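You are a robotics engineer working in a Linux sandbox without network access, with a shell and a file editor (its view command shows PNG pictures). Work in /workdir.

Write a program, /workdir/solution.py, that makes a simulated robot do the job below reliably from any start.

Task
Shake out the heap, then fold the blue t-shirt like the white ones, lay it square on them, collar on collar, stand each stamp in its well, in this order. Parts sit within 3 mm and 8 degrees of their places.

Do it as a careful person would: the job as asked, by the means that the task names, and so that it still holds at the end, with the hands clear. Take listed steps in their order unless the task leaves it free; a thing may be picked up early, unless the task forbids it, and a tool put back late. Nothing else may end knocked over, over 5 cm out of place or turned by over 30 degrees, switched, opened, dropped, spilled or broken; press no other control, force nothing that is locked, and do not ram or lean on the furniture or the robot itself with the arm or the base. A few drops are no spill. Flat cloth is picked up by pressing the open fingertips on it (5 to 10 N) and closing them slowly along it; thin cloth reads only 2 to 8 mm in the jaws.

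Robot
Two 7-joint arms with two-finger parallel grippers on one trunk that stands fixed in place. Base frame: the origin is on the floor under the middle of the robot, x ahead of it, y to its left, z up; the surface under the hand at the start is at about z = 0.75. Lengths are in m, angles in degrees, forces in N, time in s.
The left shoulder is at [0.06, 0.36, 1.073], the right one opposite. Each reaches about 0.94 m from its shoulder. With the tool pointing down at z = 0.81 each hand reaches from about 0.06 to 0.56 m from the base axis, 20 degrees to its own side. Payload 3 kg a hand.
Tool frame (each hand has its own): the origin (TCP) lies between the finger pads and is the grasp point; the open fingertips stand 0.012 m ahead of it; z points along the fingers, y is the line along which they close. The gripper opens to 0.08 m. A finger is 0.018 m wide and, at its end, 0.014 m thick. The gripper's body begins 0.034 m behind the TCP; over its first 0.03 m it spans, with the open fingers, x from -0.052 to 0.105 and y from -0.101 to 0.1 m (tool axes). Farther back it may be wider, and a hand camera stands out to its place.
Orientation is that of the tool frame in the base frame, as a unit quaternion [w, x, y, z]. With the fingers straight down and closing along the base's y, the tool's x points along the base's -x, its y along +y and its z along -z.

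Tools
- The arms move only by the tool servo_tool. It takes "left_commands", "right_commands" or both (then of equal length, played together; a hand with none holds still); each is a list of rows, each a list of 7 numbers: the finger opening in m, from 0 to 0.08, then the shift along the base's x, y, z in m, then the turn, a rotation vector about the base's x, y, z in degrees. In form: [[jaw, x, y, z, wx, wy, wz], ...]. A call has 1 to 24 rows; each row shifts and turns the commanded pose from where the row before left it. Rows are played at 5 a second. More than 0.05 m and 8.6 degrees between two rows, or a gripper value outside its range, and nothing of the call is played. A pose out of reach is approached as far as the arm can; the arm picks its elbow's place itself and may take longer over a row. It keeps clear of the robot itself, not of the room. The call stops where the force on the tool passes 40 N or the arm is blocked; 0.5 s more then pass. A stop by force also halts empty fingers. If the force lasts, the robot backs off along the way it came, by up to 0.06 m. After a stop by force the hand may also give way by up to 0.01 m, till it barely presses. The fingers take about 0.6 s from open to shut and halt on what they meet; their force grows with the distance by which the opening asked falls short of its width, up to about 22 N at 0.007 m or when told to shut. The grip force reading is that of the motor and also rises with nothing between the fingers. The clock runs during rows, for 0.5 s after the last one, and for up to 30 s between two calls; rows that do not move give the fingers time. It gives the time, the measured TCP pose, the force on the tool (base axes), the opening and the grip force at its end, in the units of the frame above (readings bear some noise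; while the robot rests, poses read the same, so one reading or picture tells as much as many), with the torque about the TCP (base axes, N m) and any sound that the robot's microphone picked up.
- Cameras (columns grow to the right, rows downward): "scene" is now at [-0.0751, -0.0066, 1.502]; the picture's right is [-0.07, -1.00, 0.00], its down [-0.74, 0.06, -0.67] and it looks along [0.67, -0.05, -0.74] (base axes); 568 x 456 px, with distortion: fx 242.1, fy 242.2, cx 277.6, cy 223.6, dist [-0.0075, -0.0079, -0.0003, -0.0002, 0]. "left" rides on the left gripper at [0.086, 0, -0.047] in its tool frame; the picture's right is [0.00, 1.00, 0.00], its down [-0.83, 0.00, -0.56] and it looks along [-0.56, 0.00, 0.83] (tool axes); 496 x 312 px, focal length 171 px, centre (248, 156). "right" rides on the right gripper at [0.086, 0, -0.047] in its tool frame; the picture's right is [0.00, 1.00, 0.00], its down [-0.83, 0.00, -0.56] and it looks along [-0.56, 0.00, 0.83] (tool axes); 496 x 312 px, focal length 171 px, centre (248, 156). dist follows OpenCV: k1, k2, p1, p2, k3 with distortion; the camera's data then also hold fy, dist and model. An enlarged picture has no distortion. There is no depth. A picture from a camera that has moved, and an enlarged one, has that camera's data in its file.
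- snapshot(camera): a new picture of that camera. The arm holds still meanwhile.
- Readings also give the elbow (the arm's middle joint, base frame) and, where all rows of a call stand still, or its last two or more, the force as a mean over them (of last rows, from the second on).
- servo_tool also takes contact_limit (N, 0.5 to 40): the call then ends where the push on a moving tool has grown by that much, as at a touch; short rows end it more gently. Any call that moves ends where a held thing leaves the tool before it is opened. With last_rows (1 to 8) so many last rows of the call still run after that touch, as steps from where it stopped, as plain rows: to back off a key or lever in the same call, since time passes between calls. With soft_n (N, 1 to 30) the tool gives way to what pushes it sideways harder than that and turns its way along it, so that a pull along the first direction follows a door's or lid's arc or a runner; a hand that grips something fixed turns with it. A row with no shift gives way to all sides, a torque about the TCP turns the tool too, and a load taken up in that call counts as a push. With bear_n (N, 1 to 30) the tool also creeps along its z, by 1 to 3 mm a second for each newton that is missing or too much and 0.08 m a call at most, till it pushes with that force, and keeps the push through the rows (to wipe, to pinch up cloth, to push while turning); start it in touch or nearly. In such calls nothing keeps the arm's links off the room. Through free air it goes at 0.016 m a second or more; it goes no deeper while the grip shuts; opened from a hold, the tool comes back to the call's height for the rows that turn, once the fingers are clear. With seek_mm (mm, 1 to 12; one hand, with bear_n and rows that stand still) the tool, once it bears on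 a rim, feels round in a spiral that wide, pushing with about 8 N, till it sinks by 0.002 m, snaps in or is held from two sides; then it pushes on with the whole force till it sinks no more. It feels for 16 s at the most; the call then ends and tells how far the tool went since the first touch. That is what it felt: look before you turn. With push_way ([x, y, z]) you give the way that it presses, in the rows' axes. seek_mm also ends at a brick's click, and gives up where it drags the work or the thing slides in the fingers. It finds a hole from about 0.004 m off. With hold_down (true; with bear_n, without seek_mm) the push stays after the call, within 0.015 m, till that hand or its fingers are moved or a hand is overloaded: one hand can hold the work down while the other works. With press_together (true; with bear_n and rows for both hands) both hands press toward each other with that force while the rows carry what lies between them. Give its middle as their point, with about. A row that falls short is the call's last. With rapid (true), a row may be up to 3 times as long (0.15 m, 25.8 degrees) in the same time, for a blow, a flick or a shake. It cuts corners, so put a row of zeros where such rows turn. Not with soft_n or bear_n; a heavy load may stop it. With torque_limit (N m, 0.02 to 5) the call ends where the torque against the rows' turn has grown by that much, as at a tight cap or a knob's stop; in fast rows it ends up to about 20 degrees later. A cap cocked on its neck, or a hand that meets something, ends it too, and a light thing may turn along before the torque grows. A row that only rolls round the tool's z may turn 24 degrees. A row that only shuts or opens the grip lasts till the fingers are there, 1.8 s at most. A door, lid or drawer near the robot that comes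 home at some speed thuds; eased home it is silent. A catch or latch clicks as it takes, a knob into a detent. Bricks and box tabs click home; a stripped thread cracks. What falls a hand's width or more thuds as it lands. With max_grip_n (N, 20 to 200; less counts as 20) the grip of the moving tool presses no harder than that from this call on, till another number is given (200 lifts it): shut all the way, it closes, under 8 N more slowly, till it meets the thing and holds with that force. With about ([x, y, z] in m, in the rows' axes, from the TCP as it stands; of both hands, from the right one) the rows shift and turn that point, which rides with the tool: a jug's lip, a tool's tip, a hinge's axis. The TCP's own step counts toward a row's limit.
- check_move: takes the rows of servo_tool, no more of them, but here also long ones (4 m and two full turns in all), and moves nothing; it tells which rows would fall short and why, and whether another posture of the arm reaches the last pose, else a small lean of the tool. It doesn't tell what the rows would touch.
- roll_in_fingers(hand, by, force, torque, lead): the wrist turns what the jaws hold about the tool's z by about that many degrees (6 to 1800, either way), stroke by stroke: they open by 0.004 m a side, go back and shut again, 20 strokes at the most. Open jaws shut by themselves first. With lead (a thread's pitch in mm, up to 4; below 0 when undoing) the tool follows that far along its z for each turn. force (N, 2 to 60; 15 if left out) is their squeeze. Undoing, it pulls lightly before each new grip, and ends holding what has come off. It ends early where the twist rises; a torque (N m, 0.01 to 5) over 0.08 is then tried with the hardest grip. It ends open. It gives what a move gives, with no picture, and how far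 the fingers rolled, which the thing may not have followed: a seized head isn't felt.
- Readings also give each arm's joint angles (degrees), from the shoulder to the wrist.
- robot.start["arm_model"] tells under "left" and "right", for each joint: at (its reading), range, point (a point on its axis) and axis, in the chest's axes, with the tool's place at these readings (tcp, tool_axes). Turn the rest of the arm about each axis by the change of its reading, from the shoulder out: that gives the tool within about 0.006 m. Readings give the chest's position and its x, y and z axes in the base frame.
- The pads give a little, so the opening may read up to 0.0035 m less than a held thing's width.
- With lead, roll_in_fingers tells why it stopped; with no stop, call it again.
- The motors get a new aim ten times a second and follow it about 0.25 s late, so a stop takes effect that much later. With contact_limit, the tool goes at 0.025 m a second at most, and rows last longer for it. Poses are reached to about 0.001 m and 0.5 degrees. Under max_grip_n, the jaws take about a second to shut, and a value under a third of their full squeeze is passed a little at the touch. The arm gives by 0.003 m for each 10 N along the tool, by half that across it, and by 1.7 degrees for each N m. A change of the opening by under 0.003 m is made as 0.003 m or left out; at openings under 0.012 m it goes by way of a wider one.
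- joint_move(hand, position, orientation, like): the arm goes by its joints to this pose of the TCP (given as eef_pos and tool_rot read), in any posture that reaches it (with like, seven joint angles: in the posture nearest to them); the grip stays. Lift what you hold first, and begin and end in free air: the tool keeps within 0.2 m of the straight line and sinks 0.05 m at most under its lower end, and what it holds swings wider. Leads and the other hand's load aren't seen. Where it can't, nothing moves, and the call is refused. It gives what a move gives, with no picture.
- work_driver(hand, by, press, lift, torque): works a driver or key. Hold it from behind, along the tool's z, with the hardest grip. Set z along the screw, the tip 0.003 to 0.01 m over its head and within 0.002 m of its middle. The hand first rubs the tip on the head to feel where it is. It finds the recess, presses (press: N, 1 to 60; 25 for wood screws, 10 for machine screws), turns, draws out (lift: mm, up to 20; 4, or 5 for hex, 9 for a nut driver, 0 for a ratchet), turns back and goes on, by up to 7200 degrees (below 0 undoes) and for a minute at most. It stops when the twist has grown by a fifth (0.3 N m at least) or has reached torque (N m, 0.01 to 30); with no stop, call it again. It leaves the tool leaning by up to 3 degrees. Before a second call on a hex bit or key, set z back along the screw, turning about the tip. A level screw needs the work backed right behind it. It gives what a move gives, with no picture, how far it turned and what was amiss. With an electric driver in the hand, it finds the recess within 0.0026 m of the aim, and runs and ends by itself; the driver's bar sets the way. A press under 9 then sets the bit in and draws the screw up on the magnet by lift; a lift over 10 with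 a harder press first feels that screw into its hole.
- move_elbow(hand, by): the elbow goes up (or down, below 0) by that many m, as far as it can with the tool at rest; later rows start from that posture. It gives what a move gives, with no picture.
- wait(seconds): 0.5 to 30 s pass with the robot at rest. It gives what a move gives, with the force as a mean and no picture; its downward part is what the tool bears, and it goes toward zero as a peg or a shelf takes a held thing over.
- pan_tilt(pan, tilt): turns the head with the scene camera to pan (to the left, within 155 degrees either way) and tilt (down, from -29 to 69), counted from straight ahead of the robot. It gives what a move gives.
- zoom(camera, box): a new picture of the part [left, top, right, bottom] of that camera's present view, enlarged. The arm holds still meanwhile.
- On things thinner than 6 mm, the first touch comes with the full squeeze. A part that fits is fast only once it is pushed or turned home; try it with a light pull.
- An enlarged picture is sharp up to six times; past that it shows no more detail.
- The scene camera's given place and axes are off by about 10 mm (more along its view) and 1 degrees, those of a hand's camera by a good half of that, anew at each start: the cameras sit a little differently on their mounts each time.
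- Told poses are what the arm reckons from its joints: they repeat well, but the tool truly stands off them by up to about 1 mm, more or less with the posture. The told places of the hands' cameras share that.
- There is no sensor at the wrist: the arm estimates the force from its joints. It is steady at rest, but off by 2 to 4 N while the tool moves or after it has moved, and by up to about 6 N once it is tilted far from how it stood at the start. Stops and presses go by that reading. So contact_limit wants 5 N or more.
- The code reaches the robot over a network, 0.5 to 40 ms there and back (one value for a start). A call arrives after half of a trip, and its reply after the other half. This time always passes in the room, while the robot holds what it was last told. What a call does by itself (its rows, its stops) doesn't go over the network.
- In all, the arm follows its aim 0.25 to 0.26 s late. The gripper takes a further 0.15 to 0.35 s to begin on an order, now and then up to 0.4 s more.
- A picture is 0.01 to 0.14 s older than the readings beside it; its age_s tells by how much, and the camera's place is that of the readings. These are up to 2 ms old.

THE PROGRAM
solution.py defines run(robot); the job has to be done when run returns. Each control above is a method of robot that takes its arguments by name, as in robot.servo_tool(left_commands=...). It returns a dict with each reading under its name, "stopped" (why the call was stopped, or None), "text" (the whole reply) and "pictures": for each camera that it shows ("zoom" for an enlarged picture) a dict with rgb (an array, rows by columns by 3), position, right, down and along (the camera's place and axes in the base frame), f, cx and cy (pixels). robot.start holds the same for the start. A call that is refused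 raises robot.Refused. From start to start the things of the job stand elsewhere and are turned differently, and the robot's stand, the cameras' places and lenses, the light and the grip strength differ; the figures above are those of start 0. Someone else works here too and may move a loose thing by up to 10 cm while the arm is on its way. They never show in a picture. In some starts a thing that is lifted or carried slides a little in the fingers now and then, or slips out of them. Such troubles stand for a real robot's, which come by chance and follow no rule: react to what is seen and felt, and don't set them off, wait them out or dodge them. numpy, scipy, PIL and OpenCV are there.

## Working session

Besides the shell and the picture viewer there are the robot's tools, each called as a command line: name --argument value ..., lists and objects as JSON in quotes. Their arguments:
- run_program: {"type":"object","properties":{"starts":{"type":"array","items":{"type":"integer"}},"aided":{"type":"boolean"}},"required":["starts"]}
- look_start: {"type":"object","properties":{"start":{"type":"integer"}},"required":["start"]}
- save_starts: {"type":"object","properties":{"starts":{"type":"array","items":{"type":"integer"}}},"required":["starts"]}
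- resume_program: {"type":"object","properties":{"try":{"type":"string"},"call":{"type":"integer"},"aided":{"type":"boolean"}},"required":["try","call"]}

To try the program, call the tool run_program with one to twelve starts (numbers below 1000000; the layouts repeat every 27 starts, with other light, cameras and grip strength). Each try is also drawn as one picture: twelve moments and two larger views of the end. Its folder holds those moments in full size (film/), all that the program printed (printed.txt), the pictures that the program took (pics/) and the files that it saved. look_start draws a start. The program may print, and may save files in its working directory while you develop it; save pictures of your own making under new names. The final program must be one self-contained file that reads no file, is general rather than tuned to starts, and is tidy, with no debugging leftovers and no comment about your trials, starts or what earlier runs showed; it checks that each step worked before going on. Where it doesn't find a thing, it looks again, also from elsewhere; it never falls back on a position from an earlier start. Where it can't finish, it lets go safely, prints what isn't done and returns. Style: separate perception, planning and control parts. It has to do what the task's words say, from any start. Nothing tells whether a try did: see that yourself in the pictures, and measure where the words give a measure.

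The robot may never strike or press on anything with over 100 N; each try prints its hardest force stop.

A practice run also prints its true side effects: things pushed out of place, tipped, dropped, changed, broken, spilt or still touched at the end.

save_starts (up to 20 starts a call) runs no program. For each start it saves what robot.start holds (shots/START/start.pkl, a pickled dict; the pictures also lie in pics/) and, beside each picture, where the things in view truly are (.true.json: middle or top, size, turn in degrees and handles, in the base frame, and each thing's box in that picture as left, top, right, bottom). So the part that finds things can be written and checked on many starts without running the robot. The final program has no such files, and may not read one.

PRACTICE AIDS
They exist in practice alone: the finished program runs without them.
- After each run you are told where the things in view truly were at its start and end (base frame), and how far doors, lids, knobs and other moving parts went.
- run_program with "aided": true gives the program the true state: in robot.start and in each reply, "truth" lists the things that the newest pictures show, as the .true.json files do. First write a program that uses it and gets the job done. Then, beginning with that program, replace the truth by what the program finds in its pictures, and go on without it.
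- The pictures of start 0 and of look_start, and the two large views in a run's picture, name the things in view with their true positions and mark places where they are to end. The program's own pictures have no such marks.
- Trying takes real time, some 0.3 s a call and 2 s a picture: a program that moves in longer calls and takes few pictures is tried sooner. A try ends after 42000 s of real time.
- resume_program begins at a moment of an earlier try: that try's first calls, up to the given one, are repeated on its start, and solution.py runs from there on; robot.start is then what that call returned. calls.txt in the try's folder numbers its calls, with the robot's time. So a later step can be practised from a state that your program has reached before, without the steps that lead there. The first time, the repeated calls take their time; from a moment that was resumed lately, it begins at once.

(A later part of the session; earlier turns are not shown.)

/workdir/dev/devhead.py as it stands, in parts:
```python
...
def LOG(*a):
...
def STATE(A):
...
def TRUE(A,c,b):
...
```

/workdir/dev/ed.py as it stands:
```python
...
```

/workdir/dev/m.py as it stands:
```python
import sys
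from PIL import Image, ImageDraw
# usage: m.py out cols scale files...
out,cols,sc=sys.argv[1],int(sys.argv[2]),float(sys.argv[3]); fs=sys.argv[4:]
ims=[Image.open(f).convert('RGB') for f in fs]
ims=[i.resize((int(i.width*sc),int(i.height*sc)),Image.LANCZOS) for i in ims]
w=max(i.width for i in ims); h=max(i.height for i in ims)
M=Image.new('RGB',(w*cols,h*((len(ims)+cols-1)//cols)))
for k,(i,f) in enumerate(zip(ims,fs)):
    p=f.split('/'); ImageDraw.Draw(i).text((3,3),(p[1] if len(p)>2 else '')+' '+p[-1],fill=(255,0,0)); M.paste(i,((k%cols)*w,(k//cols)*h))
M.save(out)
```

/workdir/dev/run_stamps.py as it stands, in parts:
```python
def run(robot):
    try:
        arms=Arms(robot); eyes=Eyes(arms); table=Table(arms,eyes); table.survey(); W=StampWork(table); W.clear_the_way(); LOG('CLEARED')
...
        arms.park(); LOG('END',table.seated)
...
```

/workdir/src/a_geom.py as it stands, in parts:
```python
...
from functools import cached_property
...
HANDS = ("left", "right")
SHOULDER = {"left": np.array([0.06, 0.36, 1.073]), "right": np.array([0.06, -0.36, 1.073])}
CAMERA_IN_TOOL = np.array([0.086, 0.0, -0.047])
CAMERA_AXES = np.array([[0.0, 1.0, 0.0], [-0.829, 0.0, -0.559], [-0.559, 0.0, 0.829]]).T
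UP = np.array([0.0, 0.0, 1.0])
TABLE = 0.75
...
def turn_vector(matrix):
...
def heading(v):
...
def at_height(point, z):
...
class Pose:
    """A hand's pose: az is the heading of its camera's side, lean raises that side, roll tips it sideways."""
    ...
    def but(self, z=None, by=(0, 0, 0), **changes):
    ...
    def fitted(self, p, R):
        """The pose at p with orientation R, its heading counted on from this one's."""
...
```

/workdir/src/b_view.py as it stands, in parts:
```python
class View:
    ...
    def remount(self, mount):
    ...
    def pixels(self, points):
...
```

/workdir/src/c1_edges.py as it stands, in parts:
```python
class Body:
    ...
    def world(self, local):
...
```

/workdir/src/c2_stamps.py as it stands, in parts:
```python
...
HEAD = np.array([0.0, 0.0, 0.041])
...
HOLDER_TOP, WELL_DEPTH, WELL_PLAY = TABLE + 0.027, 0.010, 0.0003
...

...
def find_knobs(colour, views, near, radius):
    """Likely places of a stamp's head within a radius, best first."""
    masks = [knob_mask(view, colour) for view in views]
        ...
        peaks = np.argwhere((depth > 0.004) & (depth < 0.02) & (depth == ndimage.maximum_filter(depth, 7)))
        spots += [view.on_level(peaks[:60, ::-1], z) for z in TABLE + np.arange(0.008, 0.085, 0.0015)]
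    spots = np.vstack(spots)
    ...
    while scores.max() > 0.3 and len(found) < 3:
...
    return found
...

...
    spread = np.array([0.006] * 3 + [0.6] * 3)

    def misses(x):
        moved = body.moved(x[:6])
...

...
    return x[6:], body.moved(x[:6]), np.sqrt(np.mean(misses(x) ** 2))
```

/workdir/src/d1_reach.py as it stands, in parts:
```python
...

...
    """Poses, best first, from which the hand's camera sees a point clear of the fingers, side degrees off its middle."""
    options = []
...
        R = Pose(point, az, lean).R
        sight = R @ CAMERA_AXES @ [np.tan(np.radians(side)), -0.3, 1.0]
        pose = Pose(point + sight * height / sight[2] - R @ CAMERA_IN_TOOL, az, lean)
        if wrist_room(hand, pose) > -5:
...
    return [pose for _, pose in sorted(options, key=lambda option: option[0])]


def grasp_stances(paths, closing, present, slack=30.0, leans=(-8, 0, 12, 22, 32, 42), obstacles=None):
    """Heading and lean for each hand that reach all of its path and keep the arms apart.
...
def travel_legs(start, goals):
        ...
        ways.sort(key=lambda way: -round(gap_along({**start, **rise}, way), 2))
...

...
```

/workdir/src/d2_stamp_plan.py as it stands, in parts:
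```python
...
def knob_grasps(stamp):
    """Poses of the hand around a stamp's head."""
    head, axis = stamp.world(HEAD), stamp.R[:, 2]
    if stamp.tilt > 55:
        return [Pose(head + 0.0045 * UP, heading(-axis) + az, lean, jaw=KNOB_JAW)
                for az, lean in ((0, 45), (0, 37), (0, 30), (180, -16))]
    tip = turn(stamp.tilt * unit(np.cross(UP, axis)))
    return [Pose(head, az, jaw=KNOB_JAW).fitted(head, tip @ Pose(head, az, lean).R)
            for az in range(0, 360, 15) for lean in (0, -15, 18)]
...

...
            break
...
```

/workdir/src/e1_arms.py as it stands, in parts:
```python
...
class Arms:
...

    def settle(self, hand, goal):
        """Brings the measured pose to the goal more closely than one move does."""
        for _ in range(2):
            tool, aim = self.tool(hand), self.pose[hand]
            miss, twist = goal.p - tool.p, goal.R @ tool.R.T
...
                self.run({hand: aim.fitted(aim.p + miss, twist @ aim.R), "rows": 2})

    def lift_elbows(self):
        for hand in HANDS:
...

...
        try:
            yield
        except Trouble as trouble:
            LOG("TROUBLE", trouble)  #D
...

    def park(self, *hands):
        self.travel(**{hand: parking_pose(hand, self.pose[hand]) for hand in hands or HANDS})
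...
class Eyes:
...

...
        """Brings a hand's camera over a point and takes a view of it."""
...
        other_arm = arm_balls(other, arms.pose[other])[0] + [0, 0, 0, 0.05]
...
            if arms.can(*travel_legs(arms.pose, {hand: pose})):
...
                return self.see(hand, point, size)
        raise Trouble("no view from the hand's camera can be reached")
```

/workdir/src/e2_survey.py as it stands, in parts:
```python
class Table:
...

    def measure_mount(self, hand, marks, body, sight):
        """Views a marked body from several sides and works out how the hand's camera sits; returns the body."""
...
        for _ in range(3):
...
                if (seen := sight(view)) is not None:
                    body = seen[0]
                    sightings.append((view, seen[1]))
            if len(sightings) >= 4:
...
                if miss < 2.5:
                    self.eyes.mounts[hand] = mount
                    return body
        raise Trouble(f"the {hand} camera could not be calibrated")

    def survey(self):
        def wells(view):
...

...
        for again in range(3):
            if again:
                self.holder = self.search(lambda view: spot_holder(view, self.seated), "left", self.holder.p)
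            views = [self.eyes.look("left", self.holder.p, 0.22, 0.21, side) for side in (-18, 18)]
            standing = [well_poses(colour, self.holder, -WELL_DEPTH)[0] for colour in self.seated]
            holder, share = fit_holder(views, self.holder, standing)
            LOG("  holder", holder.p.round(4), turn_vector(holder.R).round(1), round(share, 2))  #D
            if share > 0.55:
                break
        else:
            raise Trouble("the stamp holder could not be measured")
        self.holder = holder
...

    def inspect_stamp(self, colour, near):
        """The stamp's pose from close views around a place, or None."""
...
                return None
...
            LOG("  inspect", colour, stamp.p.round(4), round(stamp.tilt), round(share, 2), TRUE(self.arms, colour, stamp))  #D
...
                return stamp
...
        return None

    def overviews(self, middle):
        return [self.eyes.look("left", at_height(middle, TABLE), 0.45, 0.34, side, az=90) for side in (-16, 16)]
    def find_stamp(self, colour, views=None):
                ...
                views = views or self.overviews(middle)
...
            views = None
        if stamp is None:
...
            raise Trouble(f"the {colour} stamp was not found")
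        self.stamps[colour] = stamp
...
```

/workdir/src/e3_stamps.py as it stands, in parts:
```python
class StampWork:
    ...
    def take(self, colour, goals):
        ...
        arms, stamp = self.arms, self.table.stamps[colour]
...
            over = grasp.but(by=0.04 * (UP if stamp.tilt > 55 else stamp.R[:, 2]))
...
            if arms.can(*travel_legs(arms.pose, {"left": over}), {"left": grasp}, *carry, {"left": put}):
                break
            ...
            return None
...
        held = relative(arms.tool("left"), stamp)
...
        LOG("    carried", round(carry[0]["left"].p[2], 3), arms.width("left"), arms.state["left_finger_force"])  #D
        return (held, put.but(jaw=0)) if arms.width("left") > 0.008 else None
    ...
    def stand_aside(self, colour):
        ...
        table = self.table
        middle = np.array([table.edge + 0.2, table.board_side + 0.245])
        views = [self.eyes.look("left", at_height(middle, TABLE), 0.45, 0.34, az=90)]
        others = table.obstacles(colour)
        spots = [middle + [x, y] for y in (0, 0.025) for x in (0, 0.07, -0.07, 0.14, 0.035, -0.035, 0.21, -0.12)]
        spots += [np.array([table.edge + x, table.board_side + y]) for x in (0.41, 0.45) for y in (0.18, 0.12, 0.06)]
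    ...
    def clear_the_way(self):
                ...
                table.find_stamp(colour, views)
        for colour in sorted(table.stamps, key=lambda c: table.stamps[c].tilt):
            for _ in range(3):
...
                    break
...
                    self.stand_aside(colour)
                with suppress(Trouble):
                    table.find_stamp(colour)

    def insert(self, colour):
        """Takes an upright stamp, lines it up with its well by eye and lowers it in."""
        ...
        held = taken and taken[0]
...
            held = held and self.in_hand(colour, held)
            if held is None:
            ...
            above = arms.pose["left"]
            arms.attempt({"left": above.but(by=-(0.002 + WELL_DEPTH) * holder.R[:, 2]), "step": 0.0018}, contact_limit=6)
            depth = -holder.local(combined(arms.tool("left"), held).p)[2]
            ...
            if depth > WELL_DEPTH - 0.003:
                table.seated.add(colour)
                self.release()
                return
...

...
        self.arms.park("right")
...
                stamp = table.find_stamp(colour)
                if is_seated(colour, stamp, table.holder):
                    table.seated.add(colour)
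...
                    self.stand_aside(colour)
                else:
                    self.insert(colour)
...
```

```bash
cd /workdir && python - <<'E'
def sub(f,a,b,new):
    s=open(f).read(); i=s.index(a); j=s.index(b,i) if b else len(s); open(f,'w').write(s[:i]+new+s[j:])
def rep(f,a,b):
    s=open(f).read(); assert a in s,(f,a); open(f,'w').write(s.replace(a,b))
open('dev/ed.py','w').write('''def sub(f,a,b,new):
    s=open(f).read(); i=s.index(a); j=s.index(b,i+1) if b else len(s); open(f,'w').write(s[:i]+new+s[j:])
def rep(f,a,b):
    s=open(f).read(); assert a in s,(f,a); open(f,'w').write(s.replace(a,b))
''')
sub('src/c2_stamps.py','def calibrate',None,'''def calibrate(marks, body, height, sightings):
    """The camera's mount and the pose of a body at about the given height that agree with all
    (view, pixels of the body's marks) pairs, and the miss in pixels that is left."""
    spread = np.array([0.006] * 3 + [0.6] * 3)

    def misses(x):
        moved = body.moved(x[:6])
        return np.concatenate([(view.remount(x[6:]).pixels(moved.world(marks)) - pixels).ravel() for view, pixels in sightings]
                              + [0.3 * x[6:] / spread, [1500 * (moved.p[2] - height)]])

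    x = least_squares(misses, np.zeros(12), x_scale=np.tile(spread, 2), loss="soft_l1", f_scale=0.7).x
    return x[6:], body.moved(x[:6]), np.sqrt(np.mean(misses(x) ** 2))
''')
rep('src/c2_stamps.py','''best first, each with a score of up to 1."""''','''best first."""''')
rep('src/c2_stamps.py',"Likely places of a stamp's ball","Likely places of a stamp's head")
rep('src/c2_stamps.py','''        best = spots[scores.argmax()]
        found.append((best, scores.max()))
        scores[np.linalg.norm(spots - best, axis=1) < 0.02] = 0''','''        found.append(spots[scores.argmax()])
        scores[np.linalg.norm(spots - found[-1], axis=1) < 0.02] = 0''')
rep('src/c2_stamps.py','np.arange(0.008, 0.075, 0.0015)','np.arange(0.008, 0.085, 0.0015)')
sub('src/d1_reach.py','def viewing_poses','def grasp_stances','''def viewing_poses(hand, point, height, side, wish, firmness, obstacles):
    """Poses, best first, from which the hand's camera sees a point clear of the fingers, side degrees off its middle."""
    options = []
    for az, lean in product(np.round(wish.az / 15) * 15 + np.arange(-360, 361, 15), (12, 0, -8, 24, 36)):
        R = Pose(point, az, lean).R
        sight = R @ CAMERA_AXES @ [np.tan(np.radians(side)), -0.3, 1.0]
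        pose = Pose(point + sight * height / sight[2] - R @ CAMERA_IN_TOOL, az, lean)
        if wrist_room(hand, pose) > -5:
            unwished = abs(lean - wish.lean) / 30 + abs(az - wish.az) / 150
            options.append((pose_cost(hand, pose, obstacles) + firmness * unwished, pose))
    return [pose for _, pose in sorted(options, key=lambda option: option[0])]


''')
rep('src/d1_reach.py','''return [{**leg, "step": 0.09} for leg in [rise, *ways[0], down] if leg]''','''return [{**leg, "step": 0.035 if leg is down else 0.09} for leg in [rise, *ways[0], down] if leg]''')
sub('src/e1_arms.py','    def look(',None,'''    def look(self, hand, point, size, height, side=0.0, az=None, lean=12.0):
        """Brings a hand's camera over a point and takes a view of it."""
        arms, other = self.arms, HANDS[hand == "left"]
        wish = Pose(point, arms.pose[hand].az if az is None else az, lean)
        other_arm = arm_balls(other, arms.pose[other])[0] + [0, 0, 0, 0.05]
        for pose in viewing_poses(hand, point, height, side, wish, 1 if az is None else 3, other_arm)[:30:3]:
            if arms.can(*travel_legs(arms.pose, {hand: pose})):
                arms.travel(still=1, **{hand: pose})
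                return self.see(hand, point, size)
        raise Trouble("no view from the hand's camera can be reached")
''')
sub('src/e1_arms.py','    def settle(','    def lift_elbows','''    def settle(self, hand, goal):
        """Brings the measured pose to the goal more closely than one move does."""
        for _ in range(2):
            tool, aim = self.tool(hand), self.pose[hand]
            miss, twist = goal.p - tool.p, goal.R @ tool.R.T
            if np.linalg.norm(miss * [1, 1, 0.3]) > 0.0005 or np.linalg.norm(turn_vector(twist)) > 0.7:
                self.run({hand: aim.fitted(aim.p + miss, twist @ aim.R), "rows": 2})

''')
sub('src/e2_survey.py','    def measure_mount','    def survey','''    def measure_mount(self, hand, marks, body, sight):
        """Views a marked body from several sides and works out how the hand's camera sits; returns the body."""
        level, ahead, sign = body.p[2], heading(body.p - SHOULDER[hand]), 1 if hand == "left" else -1
        for _ in range(3):
            sightings = []
            for az, lean, height, side in ((260, 12, 0.26, -20), (180, -8, 0.2, 28), (95, 0, 0.2, -28), (85, 36, 0.18, 25),
                                           (15, 36, 0.2, -10)):
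                view = self.eyes.look(hand, body.p, 0.3, height, sign * side, ahead + sign * az, lean)
                if (seen := sight(view)) is not None:
                    body = seen[0]
                    sightings.append((view, seen[1]))
            if len(sightings) >= 4:
                mount, body, miss = calibrate(on_floor(marks), body, level, sightings)
                LOG("mount", hand, len(sightings), (mount[:3] * 1000).round(1), mount[3:].round(2), body.p.round(4), turn_vector(body.R).round(1), round(miss, 2))  #D
                if miss < 2.5:
                    self.eyes.mounts[hand] = mount
                    return body
        raise Trouble(f"the {hand} camera could not be calibrated")

''')
sub('src/e2_survey.py','    def find_holder','    def overviews','''    def check_holder(self):
        """Measures the holder's pose anew and sees which stamps stand in their wells."""
        for again in range(3):
            if again:
                self.holder = self.search(lambda view: spot_holder(view, self.seated), "left", self.holder.p)
            views = [self.eyes.look("left", self.holder.p, 0.22, 0.21, side) for side in (-18, 18)]
            standing = [well_poses(colour, self.holder, -WELL_DEPTH)[0] for colour in self.seated]
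            holder, share = fit_holder(views, self.holder, standing)
            LOG("  holder", holder.p.round(4), turn_vector(holder.R).round(1), round(share, 2))  #D
            if share > 0.55:
                break
        else:
            raise Trouble("the stamp holder could not be measured")
        self.holder = holder
        for colour in sorted(self.seated):
            self.stamps[colour] = well_poses(colour, holder, -WELL_DEPTH)[0]
            stamp, share = refit_stamp(colour, views, self.stamps[colour], holder)
            LOG("    seated?", colour, round(share, 2), ((relative(holder, stamp).p - at_height(WELLS[colour], 0)) * 1000).round(1), round(relative(holder, stamp).tilt))  #D
            if share < 0.6 or not is_seated(colour, stamp, holder):
                self.seated.remove(colour)

    def inspect_stamp(self, colour, near):
        """The stamp's pose from close views around a place, or None."""
        for az in (None, 20):
            views = [self.eyes.look("left", near, 0.15, 0.19, side, az) for side in (-24, 24)]
            heads = find_knobs(colour, views, near, 0.12)
            if not heads:
                return None
            stamp, share = fit_stamp(colour, views, heads, self.holder)
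            LOG("  inspect", colour, stamp.p.round(4), round(stamp.tilt), round(share, 2), TRUE(self.arms, colour, stamp))  #D
            if share > 0.52:
                return stamp
            near = at_height(heads[0], TABLE + 0.025)
        return None

''')
rep('src/e2_survey.py','''                for ball, _ in find_knobs(colour, views, middle, 0.32):
                    stamp = stamp or self.inspect_stamp(colour, at_height(ball, TABLE + 0.025))''','''                heads = find_knobs(colour, views, middle, 0.32)
                for head in heads[:1] + [head for head in heads if np.linalg.norm(head - heads[0]) > 0.07]:
                    stamp = stamp or self.inspect_stamp(colour, at_height(head, TABLE + 0.025))''')
rep('src/e2_survey.py','''        if stamp is None:
            raise Trouble(f"the {colour} stamp was not found")''','''        if stamp is None:
            self.stamps.pop(colour, None)
            raise Trouble(f"the {colour} stamp was not found")''')
s=open('src/d2_stamp_plan.py').read()
s=s.replace('''around a stamp's ball."""
    ball, axis = stamp.world(HEAD - 0.001 * UP)''','''around a stamp's head."""
    head, axis = stamp.world(HEAD)''').replace('Pose(ball + 0.004 * UP, heading','Pose(head + 0.0045 * UP, heading').replace('Pose(ball, az, jaw=KNOB_JAW).fitted(ball, tip @ Pose(ball, az, lean).R)','Pose(head, az, jaw=KNOB_JAW).fitted(head, tip @ Pose(head, az, lean).R)')
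s+='''

def carrying_legs(grasp, put, held, obstacles):
    """Legs that carry a held stamp to just over the pose put, as low as the obstacles allow."""
    for z in np.arange(max(grasp.p[2], put.p[2], TABLE + 0.055) + 0.014, TRAVEL_HEIGHT + 0.03, 0.01):
        first, last = grasp.but(z=z, jaw=0), put.but(z=z, jaw=0)
        path = [poses["left"] for poses in sample_legs({"left": first}, [{"left": last, "step": 0.015, "spin": 15}])]
        balls = [np.vstack([arm_balls("left", pose)[0], stamp_balls([combined(tool_body(pose), held)])]) for pose in path]
        if ball_gap(np.vstack(balls), obstacles) > -0.004:
            break
    return [{"left": pose, "step": 0.03, "spin": 12} for pose in (first, last, put.but(by=0.014 * UP, jaw=0))]
'''
open('src/d2_stamp_plan.py','w').write(s)
sub('src/e3_stamps.py','        for grasp, put in stamp_moves','            if arms.can','''        obstacles = self.table.obstacles(colour)
        for grasp, put in stamp_moves("left", colour, stamp, goals, obstacles, arms.pose["left"])[:25]:
            over = grasp.but(by=0.04 * (UP if stamp.tilt > 55 else stamp.R[:, 2]))
            carry = carrying_legs(grasp, put, relative(tool_body(grasp), stamp), obstacles)
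''')
sub('src/e3_stamps.py','        arms.run({"left": grasp, "step": 0.015}','        LOG("    carried"','''        arms.run({"left": grasp, "step": 0.0105}, {"left": grasp})
        held = relative(arms.tool("left"), stamp)
        arms.run({"left": grasp.but(jaw=0)}, *carry, max_grip_n=STAMP_GRIP)
''')
rep('src/e3_stamps.py','LOG("    carried", STATE(arms))','LOG("    carried", round(carry[0]["left"].p[2], 3), arms.width("left"), arms.state["left_finger_force"])')
rep('src/c2_stamps.py','KNOB_JAW = 0.036','KNOB_JAW, STAMP_GRIP = 0.036, 28')
rep('src/e3_stamps.py','table.board_side + 0.26])','table.board_side + 0.245])')
rep('src/e3_stamps.py','for y in (0, 0.025, -0.02)','for y in (0, 0.025)')
sub('src/e3_stamps.py','        for colour in sorted(table.stamps','    def insert','''        for colour in sorted(table.stamps, key=lambda c: table.stamps[c].tilt):
            for _ in range(3):
                if colour not in table.stamps or table.stamps[colour].world(HEAD / 2)[1] > table.board_side + 0.07:
                    break
                with self.arms.recovering():
                    self.stand_aside(colour)
                with suppress(Trouble):
                    table.find_stamp(colour)

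''')
sub('src/e3_stamps.py','        for height, nudge in','            held = held and','''        for nudge in (None, 0, 0, 0.001, -0.001):
''')
rep('src/e3_stamps.py','''-(0.002 + WELL_DEPTH) * holder.R[:, 2]), "step": 0.0015}, contact_limit=6)''','''-(0.002 + WELL_DEPTH) * holder.R[:, 2]), "step": 0.0018}, contact_limit=6)''')
rep('src/e3_stamps.py','''                table.stamps[colour] = combined(arms.tool("left"), held)
                self.release()''','''                table.seated.add(colour)
                self.release()''')
sub('src/e3_stamps.py','    def seat(',None,'''    def seat_all(self):
        """Works on the stamps till each is seen to stand in its well."""
        table, tries = self.table, dict.fromkeys(WELLS, 0)
        self.arms.park("right")
        table.check_holder()
        while waiting := [colour for colour in WELLS if colour not in table.seated and tries[colour] < 7]:
            colour = min(waiting, key=lambda c: (c not in table.stamps, tries[c], c in table.stamps and table.stamps[c].tilt > 55))
            tries[colour] += 1 if colour in table.stamps else 4
            with self.arms.recovering():
                stamp = table.find_stamp(colour)
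                if is_seated(colour, stamp, table.holder):
                    table.seated.add(colour)
                elif stamp.tilt > 55:
                    self.stand_aside(colour)
                else:
                    self.insert(colour)
                    table.check_holder()
''')
rep('src/e1_arms.py','    def park(self','''    @contextmanager
    def recovering(self):
        """Frees the hands after a step that went wrong, so that it can be tried again."""
        try:
            yield
        except Trouble as trouble:
            LOG("TROUBLE", trouble)  #D
            self.let_go()

    def park(self''')
rep('src/a_geom.py','from contextlib import suppress','from contextlib import contextmanager, suppress')
rep('dev/run_stamps.py','for c in WELLS: W.seat(c)','W.seat_all()')
E
sed -i 's/hs=\[ball for ball,_ in find_knobs(c,vs,t\[.centre.\],0.12)\]/hs=find_knobs(c,vs,t["centre"],0.12)/' dev/g9.py
dev/build.sh dev/run_stamps.py; cat dev/prim0.py dev/e3.py
```

```text
def view_pose(target,dist,az,lean):
    q=Pose([0,0,0],az,lean); R=q.R
    cam=np.array(target)-dist*(R@unit([-0.56,0,0.83]))
    return q.but(p=cam-R@CAMERA_IN_TOOL)
def stance(hand,p,z=None,jaw=0.0,daz=0,minlean=0):
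    d=np.array(p[:2])-SHOULDER[hand][:2]; r=np.linalg.norm(d)
    z=p[2] if z is None else z
    lean=max(minlean,np.interp(r,[0.55,0.82],[0,32]))+np.interp(z,[0.85,1.35],[0,np.interp(r,[0.35,0.6],[10,55])])
    return Pose(at_height(p,z),heading(d)+daz+(5 if hand=='left' else -5),lean,0,jaw)
def touch_z(lean): return 0.75+0.012*np.cos(np.radians(lean))+0.008*abs(np.sin(np.radians(lean)))-0.001
def pinch(D,pts,jaw=0.035,lift=0.08,minlean=0):
    A=D.a; P={h:(p if isinstance(p,Pose) else stance(h,p,0.76,jaw,minlean=minlean)) for h,p in pts.items()}
    P={h:q.but(z=touch_z(q.lean),jaw=jaw) for h,q in P.items()}
    A.run({**{h:A.pose[h].but(z=max(0.9,A.pose[h].p[2])) for h in P},'step':0.1},{**{h:q.but(z=0.9) for h,q in P.items()},'step':0.1})
    A.run({**{h:q.but(by=(0,0,0.02)) for h,q in P.items()}},{**P,'step':0.011},P,{h:q.but(jaw=0) for h,q in P.items()},{**{h:q.but(jaw=0,by=(0,0,lift)) for h,q in P.items()},'step':0.03})
    D.log('pinched')
def release(D,hands,jaw=0.04):
    A=D.a; A.run({h:A.pose[h].but(jaw=jaw) for h in hands},{**{h:A.pose[h].but(jaw=jaw,z=0.93) for h in hands}}); D.log('released')
PARK={'left':Pose([0.42,0.36,1.08],0,10),'right':Pose([0.40,-0.58,1.08],-35,10)}
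def park(D,hands): D.a.run({**{h:PARK[h] for h in hands},'step':0.1})
def single_lay(D,hand,a,b,length):
    A=D.a; a=np.array(a); b=np.array(b); q=A.pose[hand]
    top=0.75+length+0.06
    A.run({hand:stance(hand,(q.p[:2]+a)/2,top-0.05),'step':0.1},{hand:stance(hand,a,top+0.06),'step':0.1},{hand:stance(hand,a,top),'step':0.1},{hand:stance(hand,a,top+0.06),'step':0.1},{hand:stance(hand,a,top),'step':0.1})
    D.log('hang'); K=D.shirt('hang',at_height(a,1.05),0.7)
    z0=top-(K[:,2].min()-0.75)
    A.run({hand:stance(hand,a,z0+0.01),'step':0.06},{hand:stance(hand,a+(b-a)*0.3,z0-0.09),'step':0.06},{hand:stance(hand,b,0.785),'step':0.06}); D.log('laid')
def stretch(D,c,first,last):
    A=D.a
    def pair(w,x=c[0],z=1.25): return {'left':stance('left',[x,c[1]+w/2,z]),'right':stance('right',[x,c[1]-w/2,z])}
    mid=(A.pose['left'].p+A.pose['right'].p)/2
    A.run({**{h:stance(h,mid+unit(A.pose[h].p-mid)*first/2,1.1) for h in HANDS},'step':0.09},{**pair(first),'step':0.08}); D.log('spread')
    D.shirt('spread',at_height(c,1.1),0.6)
    if last>first:
        L,R=A.pose['left'],A.pose['right']; e=(last-first)/2
        A.run({'left':L.but(by=(0,e,0)),'right':R.but(by=(0,-e,0)),'step':0.01},contact_limit=5.5); D.log('taut')
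    w=A.measured('left')[0][1]-A.measured('right')[0][1]-(0.015 if last>first else 0)
    A.run(pair(w),*[{**pair(w,c[0]+dx,1.25+dz),'step':0.14} for dx,dz in((0.05,0.05),(-0.03,-0.03),(0.05,0.05),(-0.03,-0.03),(0,0))]); D.log('shaken')
    return w,D.shirt('taut',at_height(c,1.1),0.6)
def pair_lay(D,y,w,path):
    A=D.a
    A.run(*[{'left':stance('left',[x,y+w/2,z],minlean=15),'right':stance('right',[x,y-w/2,z]),'step':st} for x,z,st in path]); D.log('pairlaid')
def view_pose(target,dist,az,lean):
    q=Pose([0,0,0],az,lean); R=q.R
    cam=np.array(target)-dist*(R@unit([-0.56,0,0.83]))
    return q.but(p=cam-R@CAMERA_IN_TOOL)
def stance(hand,p,z=None,jaw=0.0,daz=0,minlean=0):
    d=np.array(p[:2])-SHOULDER[hand][:2]; r=np.linalg.norm(d)
    z=p[2] if z is None else z
    lean=max(minlean,np.interp(r,[0.55,0.82],[0,32]))+np.interp(z,[0.85,1.35],[0,np.interp(r,[0.35,0.6],[10,55])])
    return Pose(at_height(p,z),heading(d)+daz+(5 if hand=='left' else -5),lean,0,jaw)
def touch_z(lean): return 0.75+0.012*np.cos(np.radians(lean))+0.008*abs(np.sin(np.radians(lean)))-0.001
def pinch(D,pts,jaw=0.035,lift=0.08,minlean=0):
    A=D.a; P={h:(p if isinstance(p,Pose) else stance(h,p,0.76,jaw,minlean=minlean)) for h,p in pts.items()}
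    P={h:q.but(z=touch_z(q.lean),jaw=jaw) for h,q in P.items()}
    A.run({**{h:A.pose[h].but(z=max(0.9,A.pose[h].p[2])) for h in P},'step':0.1},{**{h:q.but(z=0.9) for h,q in P.items()},'step':0.1})
    A.run({**{h:q.but(by=(0,0,0.02)) for h,q in P.items()}},{**P,'step':0.011},P,{h:q.but(jaw=0) for h,q in P.items()},{**{h:q.but(jaw=0,by=(0,0,lift)) for h,q in P.items()},'step':0.03})
    D.log('pinched')
def release(D,hands,jaw=0.04):
    A=D.a; A.run({h:A.pose[h].but(jaw=jaw) for h in hands},{**{h:A.pose[h].but(jaw=jaw,z=0.93) for h in hands}}); D.log('released')
PARK={'left':Pose([0.42,0.36,1.08],0,10),'right':Pose([0.40,-0.58,1.08],-35,10)}
def park(D,hands): D.a.run({**{h:PARK[h] for h in hands},'step':0.1})
def single_lay(D,hand,a,b,length):
    A=D.a; a=np.array(a); b=np.array(b); q=A.pose[hand]
    top=0.75+length+0.06
    A.run({hand:stance(hand,(q.p[:2]+a)/2,top-0.05),'step':0.1},{hand:stance(hand,a,top+0.06),'step':0.1},{hand:stance(hand,a,top),'step':0.1},{hand:stance(hand,a,top+0.06),'step':0.1},{hand:stance(hand,a,top),'step':0.1})
    D.log('hang'); K=D.shirt('hang',at_height(a,1.05),0.7)
    z0=top-(K[:,2].min()-0.75)
    A.run({hand:stance(hand,a,z0+0.01),'step':0.06},{hand:stance(hand,a+(b-a)*0.3,z0-0.09),'step':0.06},{hand:stance(hand,b,0.785),'step':0.06}); D.log('laid')
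def stretch(D,c,first,last):
    A=D.a
    def pair(w,x=c[0],z=1.25): return {'left':stance('left',[x,c[1]+w/2,z]),'right':stance('right',[x,c[1]-w/2,z])}
    mid=(A.pose['left'].p+A.pose['right'].p)/2
    A.run({**{h:stance(h,mid+unit(A.pose[h].p-mid)*first/2,1.1) for h in HANDS},'step':0.09},{**pair(first),'step':0.08}); D.log('spread')
    D.shirt('spread',at_height(c,1.1),0.6)
    if last>first:
        L,R=A.pose['left'],A.pose['right']; e=(last-first)/2
        A.run({'left':L.but(by=(0,e,0)),'right':R.but(by=(0,-e,0)),'step':0.01},contact_limit=5.5); D.log('taut')
    w=A.measured('left')[0][1]-A.measured('right')[0][1]-(0.015 if last>first else 0)
    A.run(pair(w),*[{**pair(w,c[0]+dx,1.25+dz),'step':0.14} for dx,dz in((0.05,0.05),(-0.03,-0.03),(0.05,0.05),(-0.03,-0.03),(0,0))]); D.log('shaken')
    return w,D.shirt('taut',at_height(c,1.1),0.6)
def pair_lay(D,y,w,path):
    A=D.a
    A.run(*[{'left':stance('left',[x,y+w/2,z],minlean=15),'right':stance('right',[x,y-w/2,z]),'step':st} for x,z,st in path]); D.log('pairlaid')
def collect(D):
    A=D.a; B=np.array(D.T['stamp board']['centre'])
    D.zoom('sc_board',B,0.36); D.zoom('sc_all',B+[0,-0.35,0],0.8); D.zoom('sc_pile',B+[0,-0.66,0],0.36)
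    W=np.array(D.T['folded white t-shirt']['centre']) if 'folded white t-shirt' in D.T else B+[0,-0.66,0.03]
    for k,(az,lean) in enumerate(((180,12),(90,20),(0,26))):
        A.run({'left':view_pose(B+[-0.02,0,0],0.30,az,lean),'right':view_pose(W,0.30,-az,lean),'step':0.1}); D.log('view')
        v=D.snap(f'L{k}','left')
        for n,t in list(D.T.items()):
            if n.endswith('stamp'): D.zoom(f'L{k}_{n[:3]}',t['centre'],0.09,'left',v)
        D.zoom(f'L{k}_holder',D.T['stamp holder']['centre'],0.2 if k==1 else 0.15,'left',v)
        v=D.snap(f'R{k}','right'); D.zoom(f'R{k}_pile',W,0.3,'right',v)
    park(D,HANDS); D.zoom('sc_board',B,0.36); D.zoom('sc_all',B+[0,-0.35,0],0.8); D.zoom('sc_pile',W,0.36)
def run(robot):
    D=Dev(robot); A=D.a; sid=start_id(robot); LOG('start',sid)
    collect(D)
    o=np.array(D.T['stamp board']['centre'][:2])-[0.576,0.126]
    y=o[1]-0.205; edge=0.385+o[0]; C=np.array([edge+0.22,y,0.76]); far=min(edge+0.45,0.80)
    look=lambda tag: D.shirt(tag,C,0.55)
    K=look('heap'); c=np.array(D.T['blue t-shirt']['centre'])
    def inset(K,i,d=0.014):
        return K[i,:2]+d*unit(np.array(D.T['blue t-shirt']['centre'][:2])-K[i,:2])
    general=sid in (14,9,2,15,16,21)
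    if general:
        A.run({'right':stance('right',c,0.92,0.04),'step':0.1})
        q=stance('right',c,0.838,0.04); A.run({'right':q},{'right':q.but(jaw=0)},{'right':q.but(jaw=0,z=0.92)}); D.log('top')
        single_lay(D,'right',[edge+0.1,y],[edge+0.42,y],0.32); release(D,['right']); park(D,['right'])
        K=look('lay1'); i=np.argmin(K[:4,0])
    else: i=2
    pinch(D,{'right':inset(K,i)})
    single_lay(D,'right',[far+0.03,y-0.03],[edge+0.04,y],0.53); release(D,['right']); park(D,['right'])
    K=look('lay2'); j=np.argmax(K[:4,0]) if general else 3
    LOG('corners',i,j)
    pinch(D,{'left':inset(K,i),'right':inset(K,j)})
    hc=[edge+0.10,y]
    w,K=stretch(D,hc,0.42,0.56)
    away=lambda end:[(edge-0.02,1.16,0.08),(edge+0.03,1.03,0.06),(end-0.1,0.83,0.06),(end,0.80,0.04)]
    end=min(edge+0.37,0.83)
    pair_lay(D,y,w,away(end))
    if min(i,j)<2:
        h='left' if i<2 else 'right'; release(D,[h]); park(D,[h]); K=look('diag'); k=5-max(i,j)
        pinch(D,{h:inset(K,k)})
        w,K=stretch(D,hc,0.42,0.56); pair_lay(D,y,w,away(end))
    release(D,HANDS); park(D,HANDS); K=look('flat1')
    def top(tag):
        A.run({'right':view_pose(C,0.42,0,34),'step':0.1}); v=D.snap(tag,'right'); D.zoom(tag+'z',C,0.5,'right',v); park(D,['right'])
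    top('top1')
    if general: return
    hl,hr=sorted(K[:2,:2],key=lambda p:-p[1]); u=unit(hr-hl); n=np.array([-u[1],u[0]])
    pinch(D,{'left':hl+0.02*u+0.015*n,'right':hr-0.02*u+0.015*n},minlean=15)
    w,K=stretch(D,[edge+0.15,y],0.255,0.255)
    if sid in (0,17,22): path=[(min(edge+0.48,0.84),1.17,0.08),(min(edge+0.42,0.80),1.10,0.06),(edge+0.1,0.82,0.06),(edge+0.03,0.78,0.04)]
    else: path=[(edge+0.0,1.2,0.1),(min(edge+0.42,0.80),1.17,0.145),(edge+0.2,0.92,0.145),(edge+0.1,0.82,0.06),(edge+0.03,0.78,0.04)]
    pair_lay(D,y,w,path); release(D,HANDS); park(D,HANDS); K=look('flat2'); top('top2')
```

```bash
cd /workdir && cat dev/prim1.py dev/e5.py dev/e6.py; cat dev/rect.py dev/strip.py; ls runs/005_start15/*.png runs/007_start15/*.png runs/008_start15/*.png | sed 's/runs\/\(...\)_start15\//\1/; s/.png//' | tr '\n' ' '
```

```text
def path_gap(A,legs):
    now=dict(A.pose); g=9
    for leg in legs:
        for s in np.linspace(0.125,1,8):
            g=min(g,ball_gap(*[arm_balls(h,now[h].toward(leg.get(h,now[h]),s))[0] for h in HANDS]))
        now.update({h:leg[h] for h in HANDS if h in leg})
    return g
def go_legs(A,T):
    opts=[[T]]
    if len(T)==2: opts+=[[{h:T[h]} for h in o] for o in(HANDS,HANDS[::-1])]
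    G=[path_gap(A,o) for o in opts]; k=0 if G[0]>min(0.04,max(G)-0.005) else int(np.argmax(G))
    LOG('   go gaps',np.round(G,3),k)
    return [{**l,'step':0.1} for l in opts[k]]
def carry(D,tag,paths,closing,slack=30,jaw=0.035,thick=0.002,step=0.035,mid=None,rel=0.03):
    A=D.a; paths={h:[np.array(p,float) for p in v] for h,v in paths.items()}
    S,c=grasp_stances({h:[v[0],v[len(v)//2],v[-1]] for h,v in paths.items()},closing,A.pose,slack)
    LOG(tag,'stances',{h:(q.az,q.lean) for h,q in S.items()},c)
    S={h:q.but(z=touch_z(q.lean)+thick,jaw=jaw) for h,q in S.items()}
    A.run(*go_legs(A,{h:q.but(z=0.87) for h,q in S.items()}))
    A.run({h:q.but(by=(0,0,0.015)) for h,q in S.items()},{**S,'step':0.006}); D.log(tag+' down')
    n=len(list(paths.values())[0]); legs=[{h:q.but(jaw=0) for h,q in S.items()}]+[{**{h:S[h].but(p=paths[h][i],jaw=0) for h in S},'step':step} for i in range(1,n)]
    A.run(*legs[:n//2+1]); D.log(tag+' mid'); D.shirt(tag+'_mid',D.C,0.55)
    A.run(*legs[n//2+1:]); 
    A.run({h:A.pose[h].but(jaw=rel) for h in S},{h:A.pose[h].but(jaw=rel,z=0.88) for h in S}); D.log(tag+' done')
def top(D,tag,C=None):
    A=D.a; C=D.C if C is None else C
    A.run(*go_legs(A,{'left':A.pose['left'].but(p=[0.45,D.C[1]+0.36,0.95]),'right':view_pose(C-[0.02,0,0],0.40,0,34)}))
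    v=D.snap(tag,'right'); D.zoom(tag+'z',C,0.5,'right',v)
    t=D.T['blue t-shirt']; LOG('   truth',tag,{k:t[k] for k in('own_corners','neck','lies_open','top_z')})
    return np.array(t['own_corners']+[t['neck']])
def arc(a,b,z1,h=1.0,n=6,z0=0.763):
    a,b=np.array(a[:2]),np.array(b[:2]); r=np.linalg.norm(b-a)/2
    return [at_height(a+(b-a)*(1-np.cos(t))/2,z0+(z1-z0)*t/np.pi+h*r*np.sin(t)) for t in np.linspace(0,np.pi,n+1)]
def frame(K):
    hem=K[:2,:2].mean(0); d=unit(K[4,:2]-hem); return hem,d,np.array([-d[1],d[0]])
def run(robot):
    D=Dev(robot); A=D.a; D.log('resumed'); D.C=np.array([0.63,-0.11,0.76])
    carry(D,'unflop',{h:arc([0.675,-0.108+s*0.115],[0.825,-0.108+s*0.115],0.772,0.8) for h,s in zip(HANDS,(1,-1))},{'left':67,'right':113},jaw=0.028,thick=0.005)
    K=top(D,'flat'); o,d,l=frame(K); F=0.092
    for s in(1,-1):
        u=lambda p:(p[:2]-o)@l*s
        hem=max(K[:2,:2],key=u)+0.016*d-0.014*s*l; sl=max(K[2:4,:2],key=u)-0.022*s*l
        m=lambda p:p-2*(u(p)-F)*s*l
        carry(D,f'side{s}',{'left':arc(hem,m(hem),0.775),'right':arc(sl,m(sl),0.78,0.9)},{'left':90+heading(d),'right':90+heading(d)},45)
        K=top(D,f'side{s}')
    o=o+d*((K[:2,:2].mean(0)-o)@d); L=(K[4,:2]-o)@d+0.015; fv=L-0.222; LOG('length',L)
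    carry(D,'hem',{h:arc(o+0.018*d+s*0.072*l,o+(2*fv-0.025)*d+s*0.072*l,0.785,0.7,8) for h,s in zip(HANDS,(1,-1))},{h:heading(d) for h in HANDS},30,jaw=0.045,thick=0.004,step=0.045)
    K=top(D,'packet')
    P=D.T['folded white t-shirt']; psi=wrap(P['yaw']+90); c=np.array(P['centre'][:2]); e=direction(psi); H='right'
    q=Pose(at_height(o+(fv+0.016)*d,0.765),heading(d)-90,0,0,0.05)
    A.run({H:q.but(z=0.87),'step':0.1}); A.run({H:q.but(by=(0,0,0.02))},{H:q,'step':0.007}); D.log('edge down')
    q=q.but(jaw=0); up=q.but(by=(*(0.17*d),0),z=1.04)
    A.run({H:q},{H:q.but(by=(*(0.03*d),0.08)),'step':0.03},{H:q.but(by=(*(0.12*d),0.19)),'step':0.04},{H:up,'step':0.04}); D.log('hang'); D.shirt('hang',up.p-[0,0,0.1],0.35)
    a=up.but(p=at_height(c+e*0.15,1.04),az=psi-270)
    A.run({H:a,'spin':8.4}); D.log('turned'); D.shirt('turned',a.p-[0,0,0.1],0.35)
    A.run({H:a.but(z=1.0)},{H:a.but(p=at_height(c+e*0.08,0.975)),'step':0.03},{H:a.but(p=at_height(c,0.915)),'step':0.03}); D.shirt('drape',at_height(c,0.85),0.35)
    b=a.but(p=at_height(c-e*0.098,0.812))
    A.run({H:b,'step':0.03}); D.log('set'); A.run({H:b.but(jaw=0.05)},{H:b.but(jaw=0.05,z=0.92)})
    A.run({H:view_pose(at_height(c,0.8),0.3,b.az,20),'step':0.1}); v=D.snap('pile','right'); D.zoom('pilez',at_height(c,0.8),0.32,'right',v)
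    A.run({H:A.pose[H].but(p=[0.4,-0.62,1.08]),'step':0.1}); D.shirt('end',at_height(c,0.8),0.35); D.log('end')
def run(robot):
    D=Dev(robot); A=D.a; D.log('resumed'); D.C=np.array([0.72,-0.11,0.76]); H='right'
    o=np.array([0.467,-0.11]); d=np.array([1.0,0])
    A.run({'left':A.pose['left'].but(p=[0.42,0.36,1.08]),'step':0.1})
    carry(D,'hem',{H:arc([0.485,-0.11],[0.84,-0.11],0.80,0.75,8)},{H:90},5,jaw=0.07,thick=0.004,step=0.045,rel=0.06)
    A.run({'right':view_pose(np.array([0.74,-0.11,0.76]),0.30,0,34),'step':0.1}); v=D.snap('packet','right'); v=D.zoom('packetz',[0.77,-0.11,0.76],0.36,'right',v)
    rgb=v['rgb'].astype(int); m=ndimage.binary_opening(rgb[...,2]-rgb[...,0]>15,iterations=2); r,cc=np.nonzero(m)
    ray=np.outer((cc-v['cx'])/v['f'],v['right'])+np.outer((r-v['cy'])/v['f'],v['down'])+v['along']; Pt=v['position']+ray*((0.76-v['position'][2])/ray[:,2])[:,None]
    x0=np.percentile(Pt[abs(Pt[:,1]+0.11)<0.02,0],0.5); yy=Pt[abs(Pt[:,0]-x0-0.04)<0.015,1]; y0=(yy.min()+yy.max())/2; LOG('edge',x0,y0,np.ptp(yy),Pt[:,0].max())
    P=D.T['folded white t-shirt']; psi=wrap(P['yaw']+90); c=np.array(P['centre'][:2]); e=direction(psi)
    q=Pose([x0+0.016,y0,0.765],-90,0,0,0.05)
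    A.run({H:q.but(z=0.87),'step':0.1}); A.run({H:q.but(by=(0,0,0.02))},{H:q,'step':0.007}); D.log('edge down')
    q=q.but(jaw=0); up=q.but(by=(*(0.12*d),0),z=1.04)
    A.run({H:q},{H:q.but(by=(*(0.02*d),0.08)),'step':0.03},{H:q.but(by=(*(0.09*d),0.19)),'step':0.04},{H:up,'step':0.04}); D.log('hang'); D.shirt('hang',up.p-[0,0,0.1],0.35)
    a=up.but(p=at_height(c+e*0.15,1.04),az=psi-270)
    A.run({H:a,'spin':8.4}); D.log('turned'); D.shirt('turned',a.p-[0,0,0.1],0.35)
    A.run({H:a.but(z=1.0)},{H:a.but(p=at_height(c+e*0.08,0.975)),'step':0.03},{H:a.but(p=at_height(c,0.915)),'step':0.03}); D.shirt('drape',at_height(c,0.85),0.35)
    b=a.but(p=at_height(c-e*0.098,0.812))
    A.run({H:b,'step':0.03}); D.log('set'); A.run({H:b.but(jaw=0.05)},{H:b.but(jaw=0.05,z=0.92)})
    A.run({H:view_pose(at_height(c,0.8),0.3,b.az,20),'step':0.1}); v=D.snap('pile','right'); D.zoom('pilez',at_height(c,0.8),0.32,'right',v)
    A.run({H:A.pose[H].but(p=[0.4,-0.62,1.08]),'step':0.1}); D.shirt('end',at_height(c,0.8),0.35); D.log('end')
import sys,pickle,numpy as np,cv2
# usage: rect.py out cols file.png...  top view on plane z=.756 (x up, y left), grid 5 cm, truth marks
def rect(f,z=0.756,X=(0.3,0.85),Y=(0.2,-0.6),s=900):
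    d=pickle.load(open(f[:-4]+'.pkl','rb')); c=d['pic']; im=cv2.imread(f)
    xs=X[1]-np.arange(int((X[1]-X[0])*s))/s; ys=Y[0]-np.arange(int((Y[0]-Y[1])*s))/s
    P=np.stack(np.broadcast_arrays(xs[:,None],ys[None],z),-1)-c['position']; zz=P@c['along']
    o=cv2.remap(im,(c['cx']+c['f']*(P@c['right'])/zz).astype('f'),(c['cy']+c['f']*(P@c['down'])/zz).astype('f'),cv2.INTER_CUBIC)
    px=lambda p:(int((Y[0]-p[1])*s),int((X[1]-p[0])*s))
    for x in np.arange(0.3,1.01,0.05):
        for y in np.arange(-0.8,0.41,0.05): cv2.circle(o,px((x,y)),1,(0,0,0),-1)
        cv2.putText(o,f'{x:.2f}',px((x,Y[0])),0,0.35,(0,0,255))
    for y in np.arange(-0.8,0.41,0.1): cv2.putText(o,f'{y:.1f}',px((X[0]+0.005,y)),0,0.35,(0,0,255))
    t=d['truth'].get('blue t-shirt')
    if t:
        for p in t['own_corners']+[t['neck']]: cv2.drawMarker(o,px(p),(255,0,255),0,8)
    return o
if __name__=='__main__':
    ims=[rect(f) for f in sys.argv[3:]]; n=int(sys.argv[2]); ims+=[ims[0]*0]*(-len(ims)%n)
    cv2.imwrite(sys.argv[1],np.vstack([np.hstack(ims[i:i+n]) for i in range(0,len(ims),n)]))
import sys,glob,re
from PIL import Image, ImageDraw
# usage: strip.py out width regex run_dirs...   one row per run
out,w,pat=sys.argv[1],int(sys.argv[2]),re.compile(sys.argv[3]); rows=[[f for f in sorted(glob.glob(d+'/p[0-9]*.png')) if pat.search(f.split('/')[-1])] for d in sys.argv[4:]]
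h=max(int(w*Image.open(f).height/Image.open(f).width) for r in rows for f in r); M=Image.new('RGB',(w*max(map(len,rows)),h*len(rows)))
for j,r in enumerate(rows):
    for i,f in enumerate(r):
        im=Image.open(f).convert('RGB'); im=im.resize((w,int(w*im.height/im.width)),Image.LANCZOS); p=f.split('/')
        ImageDraw.Draw(im).text((2,2),p[-2].split('start')[-1]+' '+p[-1][1:-4],fill=(255,0,0)); M.paste(im,(i*w,j*h))
M.save(out)
005film 005p001_sc_board 005p002_sc_all 005p003_sc_pile 005p004_L0 005p005_L0_rou 005p006_L0_squ 005p007_L0_tri 005p008_L0_hex 005p009_L0_ova 005p010_L0_holder 005p011_R0 005p012_R0_pile 005p013_L1 005p014_L1_rou 005p015_L1_squ 005p016_L1_tri 005p017_L1_hex 005p018_L1_ova 005p019_L1_holder 005p020_R1 005p021_R1_pile 005p022_L2 005p023_L2_rou 005p024_L2_squ 005p025_L2_tri 005p026_L2_hex 005p027_L2_ova 005p028_L2_holder 005p029_R2 005p030_R2_pile 005p031_sc_board 005p032_sc_all 005p033_sc_pile 005p034_heap 005p035_hang 005p036_lay1 005p037_hang 005p038_lay2 005p039_spread 005p040_taut 005p041_diag 005p042_spread 005p043_taut 005p044_flat1 005p045_top1 005p046_top1z 007film 007p001_unflop_mid 007p002_flat 007p003_flatz 007p004_side1_mid 007p005_side1 007p006_side1z 007p007_side-1_mid 007p008_side-1 007p009_side-1z 007p010_hem_mid 007p011_packet 007p012_packetz 007p013_hang 007p014_turned 007p015_drape 007p016_pile 007p017_pilez 007p018_end 008film 008p001_hem_mid 008p002_packet 008p003_packetz 008p004_hang 008p005_turned 008p006_drape 008p007_pile 008p008_pilez 008p009_end 
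```

```bash
cd /workdir && R=runs/005_start15; python dev/m.py v/a.png 4 0.7 $R/p034_heap.png $R/p036_lay1.png $R/p038_lay2.png $R/p040_taut.png $R/p041_diag.png $R/p043_taut.png $R/p046_top1z.png runs/007_start15/p003_flatz.png runs/007_start15/p006_side1z.png runs/007_start15/p009_side-1z.png runs/008_start15/p003_packetz.png runs/008_start15/p008_pilez.png; grep truth runs/007_start15/log.txt | cut -c1-260
```

```text
   truth unflop_mid {'own_corners': [[0.437, 0.052, 0.752], [0.427, -0.269, 0.757], [0.704, -0.32, 0.762], [0.709, 0.095, 0.777]], 'neck': [0.729, -0.108, 0.812], 'lies_open': 0.78, 'top_z': 0.825}
   truth flat {'own_corners': [[0.471, 0.048, 0.753], [0.468, -0.275, 0.756], [0.804, -0.346, 0.759], [0.805, 0.11, 0.771]], 'neck': [0.831, -0.113, 0.773], 'lies_open': 0.88, 'top_z': 0.802}
   truth side1_mid {'own_corners': [[0.47, 0.044, 0.758], [0.466, -0.266, 0.757], [0.805, -0.346, 0.759], [0.811, 0.094, 0.759]], 'neck': [0.833, -0.112, 0.775], 'lies_open': 0.86, 'top_z': 0.801}
   truth side1 {'own_corners': [[0.48, -0.064, 0.78], [0.466, -0.266, 0.757], [0.805, -0.346, 0.76], [0.813, -0.112, 0.773]], 'neck': [0.893, -0.106, 0.752], 'lies_open': 0.69, 'top_z': 0.803}
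   truth side-1_mid {'own_corners': [[0.476, -0.088, 0.784], [0.47, -0.207, 0.801], [0.804, -0.207, 0.862], [0.811, -0.116, 0.773]], 'neck': [0.891, -0.111, 0.752], 'lies_open': 0.51, 'top_z': 0.873}
   truth side-1 {'own_corners': [[0.476, -0.088, 0.784], [0.467, -0.147, 0.772], [0.8, -0.098, 0.776], [0.814, -0.122, 0.768]], 'neck': [0.891, -0.111, 0.752], 'lies_open': 0.46, 'top_z': 0.795}
   truth hem_mid {'own_corners': [[0.476, -0.088, 0.784], [0.464, -0.139, 0.766], [0.8, -0.098, 0.777], [0.814, -0.122, 0.768]], 'neck': [0.891, -0.111, 0.752], 'lies_open': 0.45, 'top_z': 0.795}
   truth packet {'own_corners': [[0.621, -0.174, 0.76], [0.795, -0.201, 0.778], [0.8, -0.097, 0.777], [0.814, -0.122, 0.769]], 'neck': [0.891, -0.111, 0.752], 'lies_open': 0.26, 'top_z': 0.811}
   truth hang {'own_corners': [[0.621, -0.174, 0.76], [0.795, -0.201, 0.778], [0.8, -0.097, 0.777], [0.814, -0.122, 0.769]], 'neck': [0.891, -0.111, 0.752], 'lies_open': 0.26, 'top_z': 0.811}
   truth turned {'own_corners': [[0.621, -0.174, 0.76], [0.795, -0.201, 0.778], [0.8, -0.097, 0.777], [0.814, -0.122, 0.769]], 'neck': [0.891, -0.111, 0.752], 'lies_open': 0.26, 'top_z': 0.811}
   truth drape {'own_corners': [[0.621, -0.174, 0.76], [0.795, -0.201, 0.778], [0.8, -0.097, 0.777], [0.814, -0.122, 0.769]], 'neck': [0.891, -0.111, 0.752], 'lies_open': 0.26, 'top_z': 0.811}
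   truth end {'own_corners': [[0.621, -0.174, 0.76], [0.795, -0.201, 0.778], [0.8, -0.097, 0.777], [0.814, -0.122, 0.769]], 'neck': [0.891, -0.111, 0.752], 'lies_open': 0.26, 'top_z': 0.811}
```

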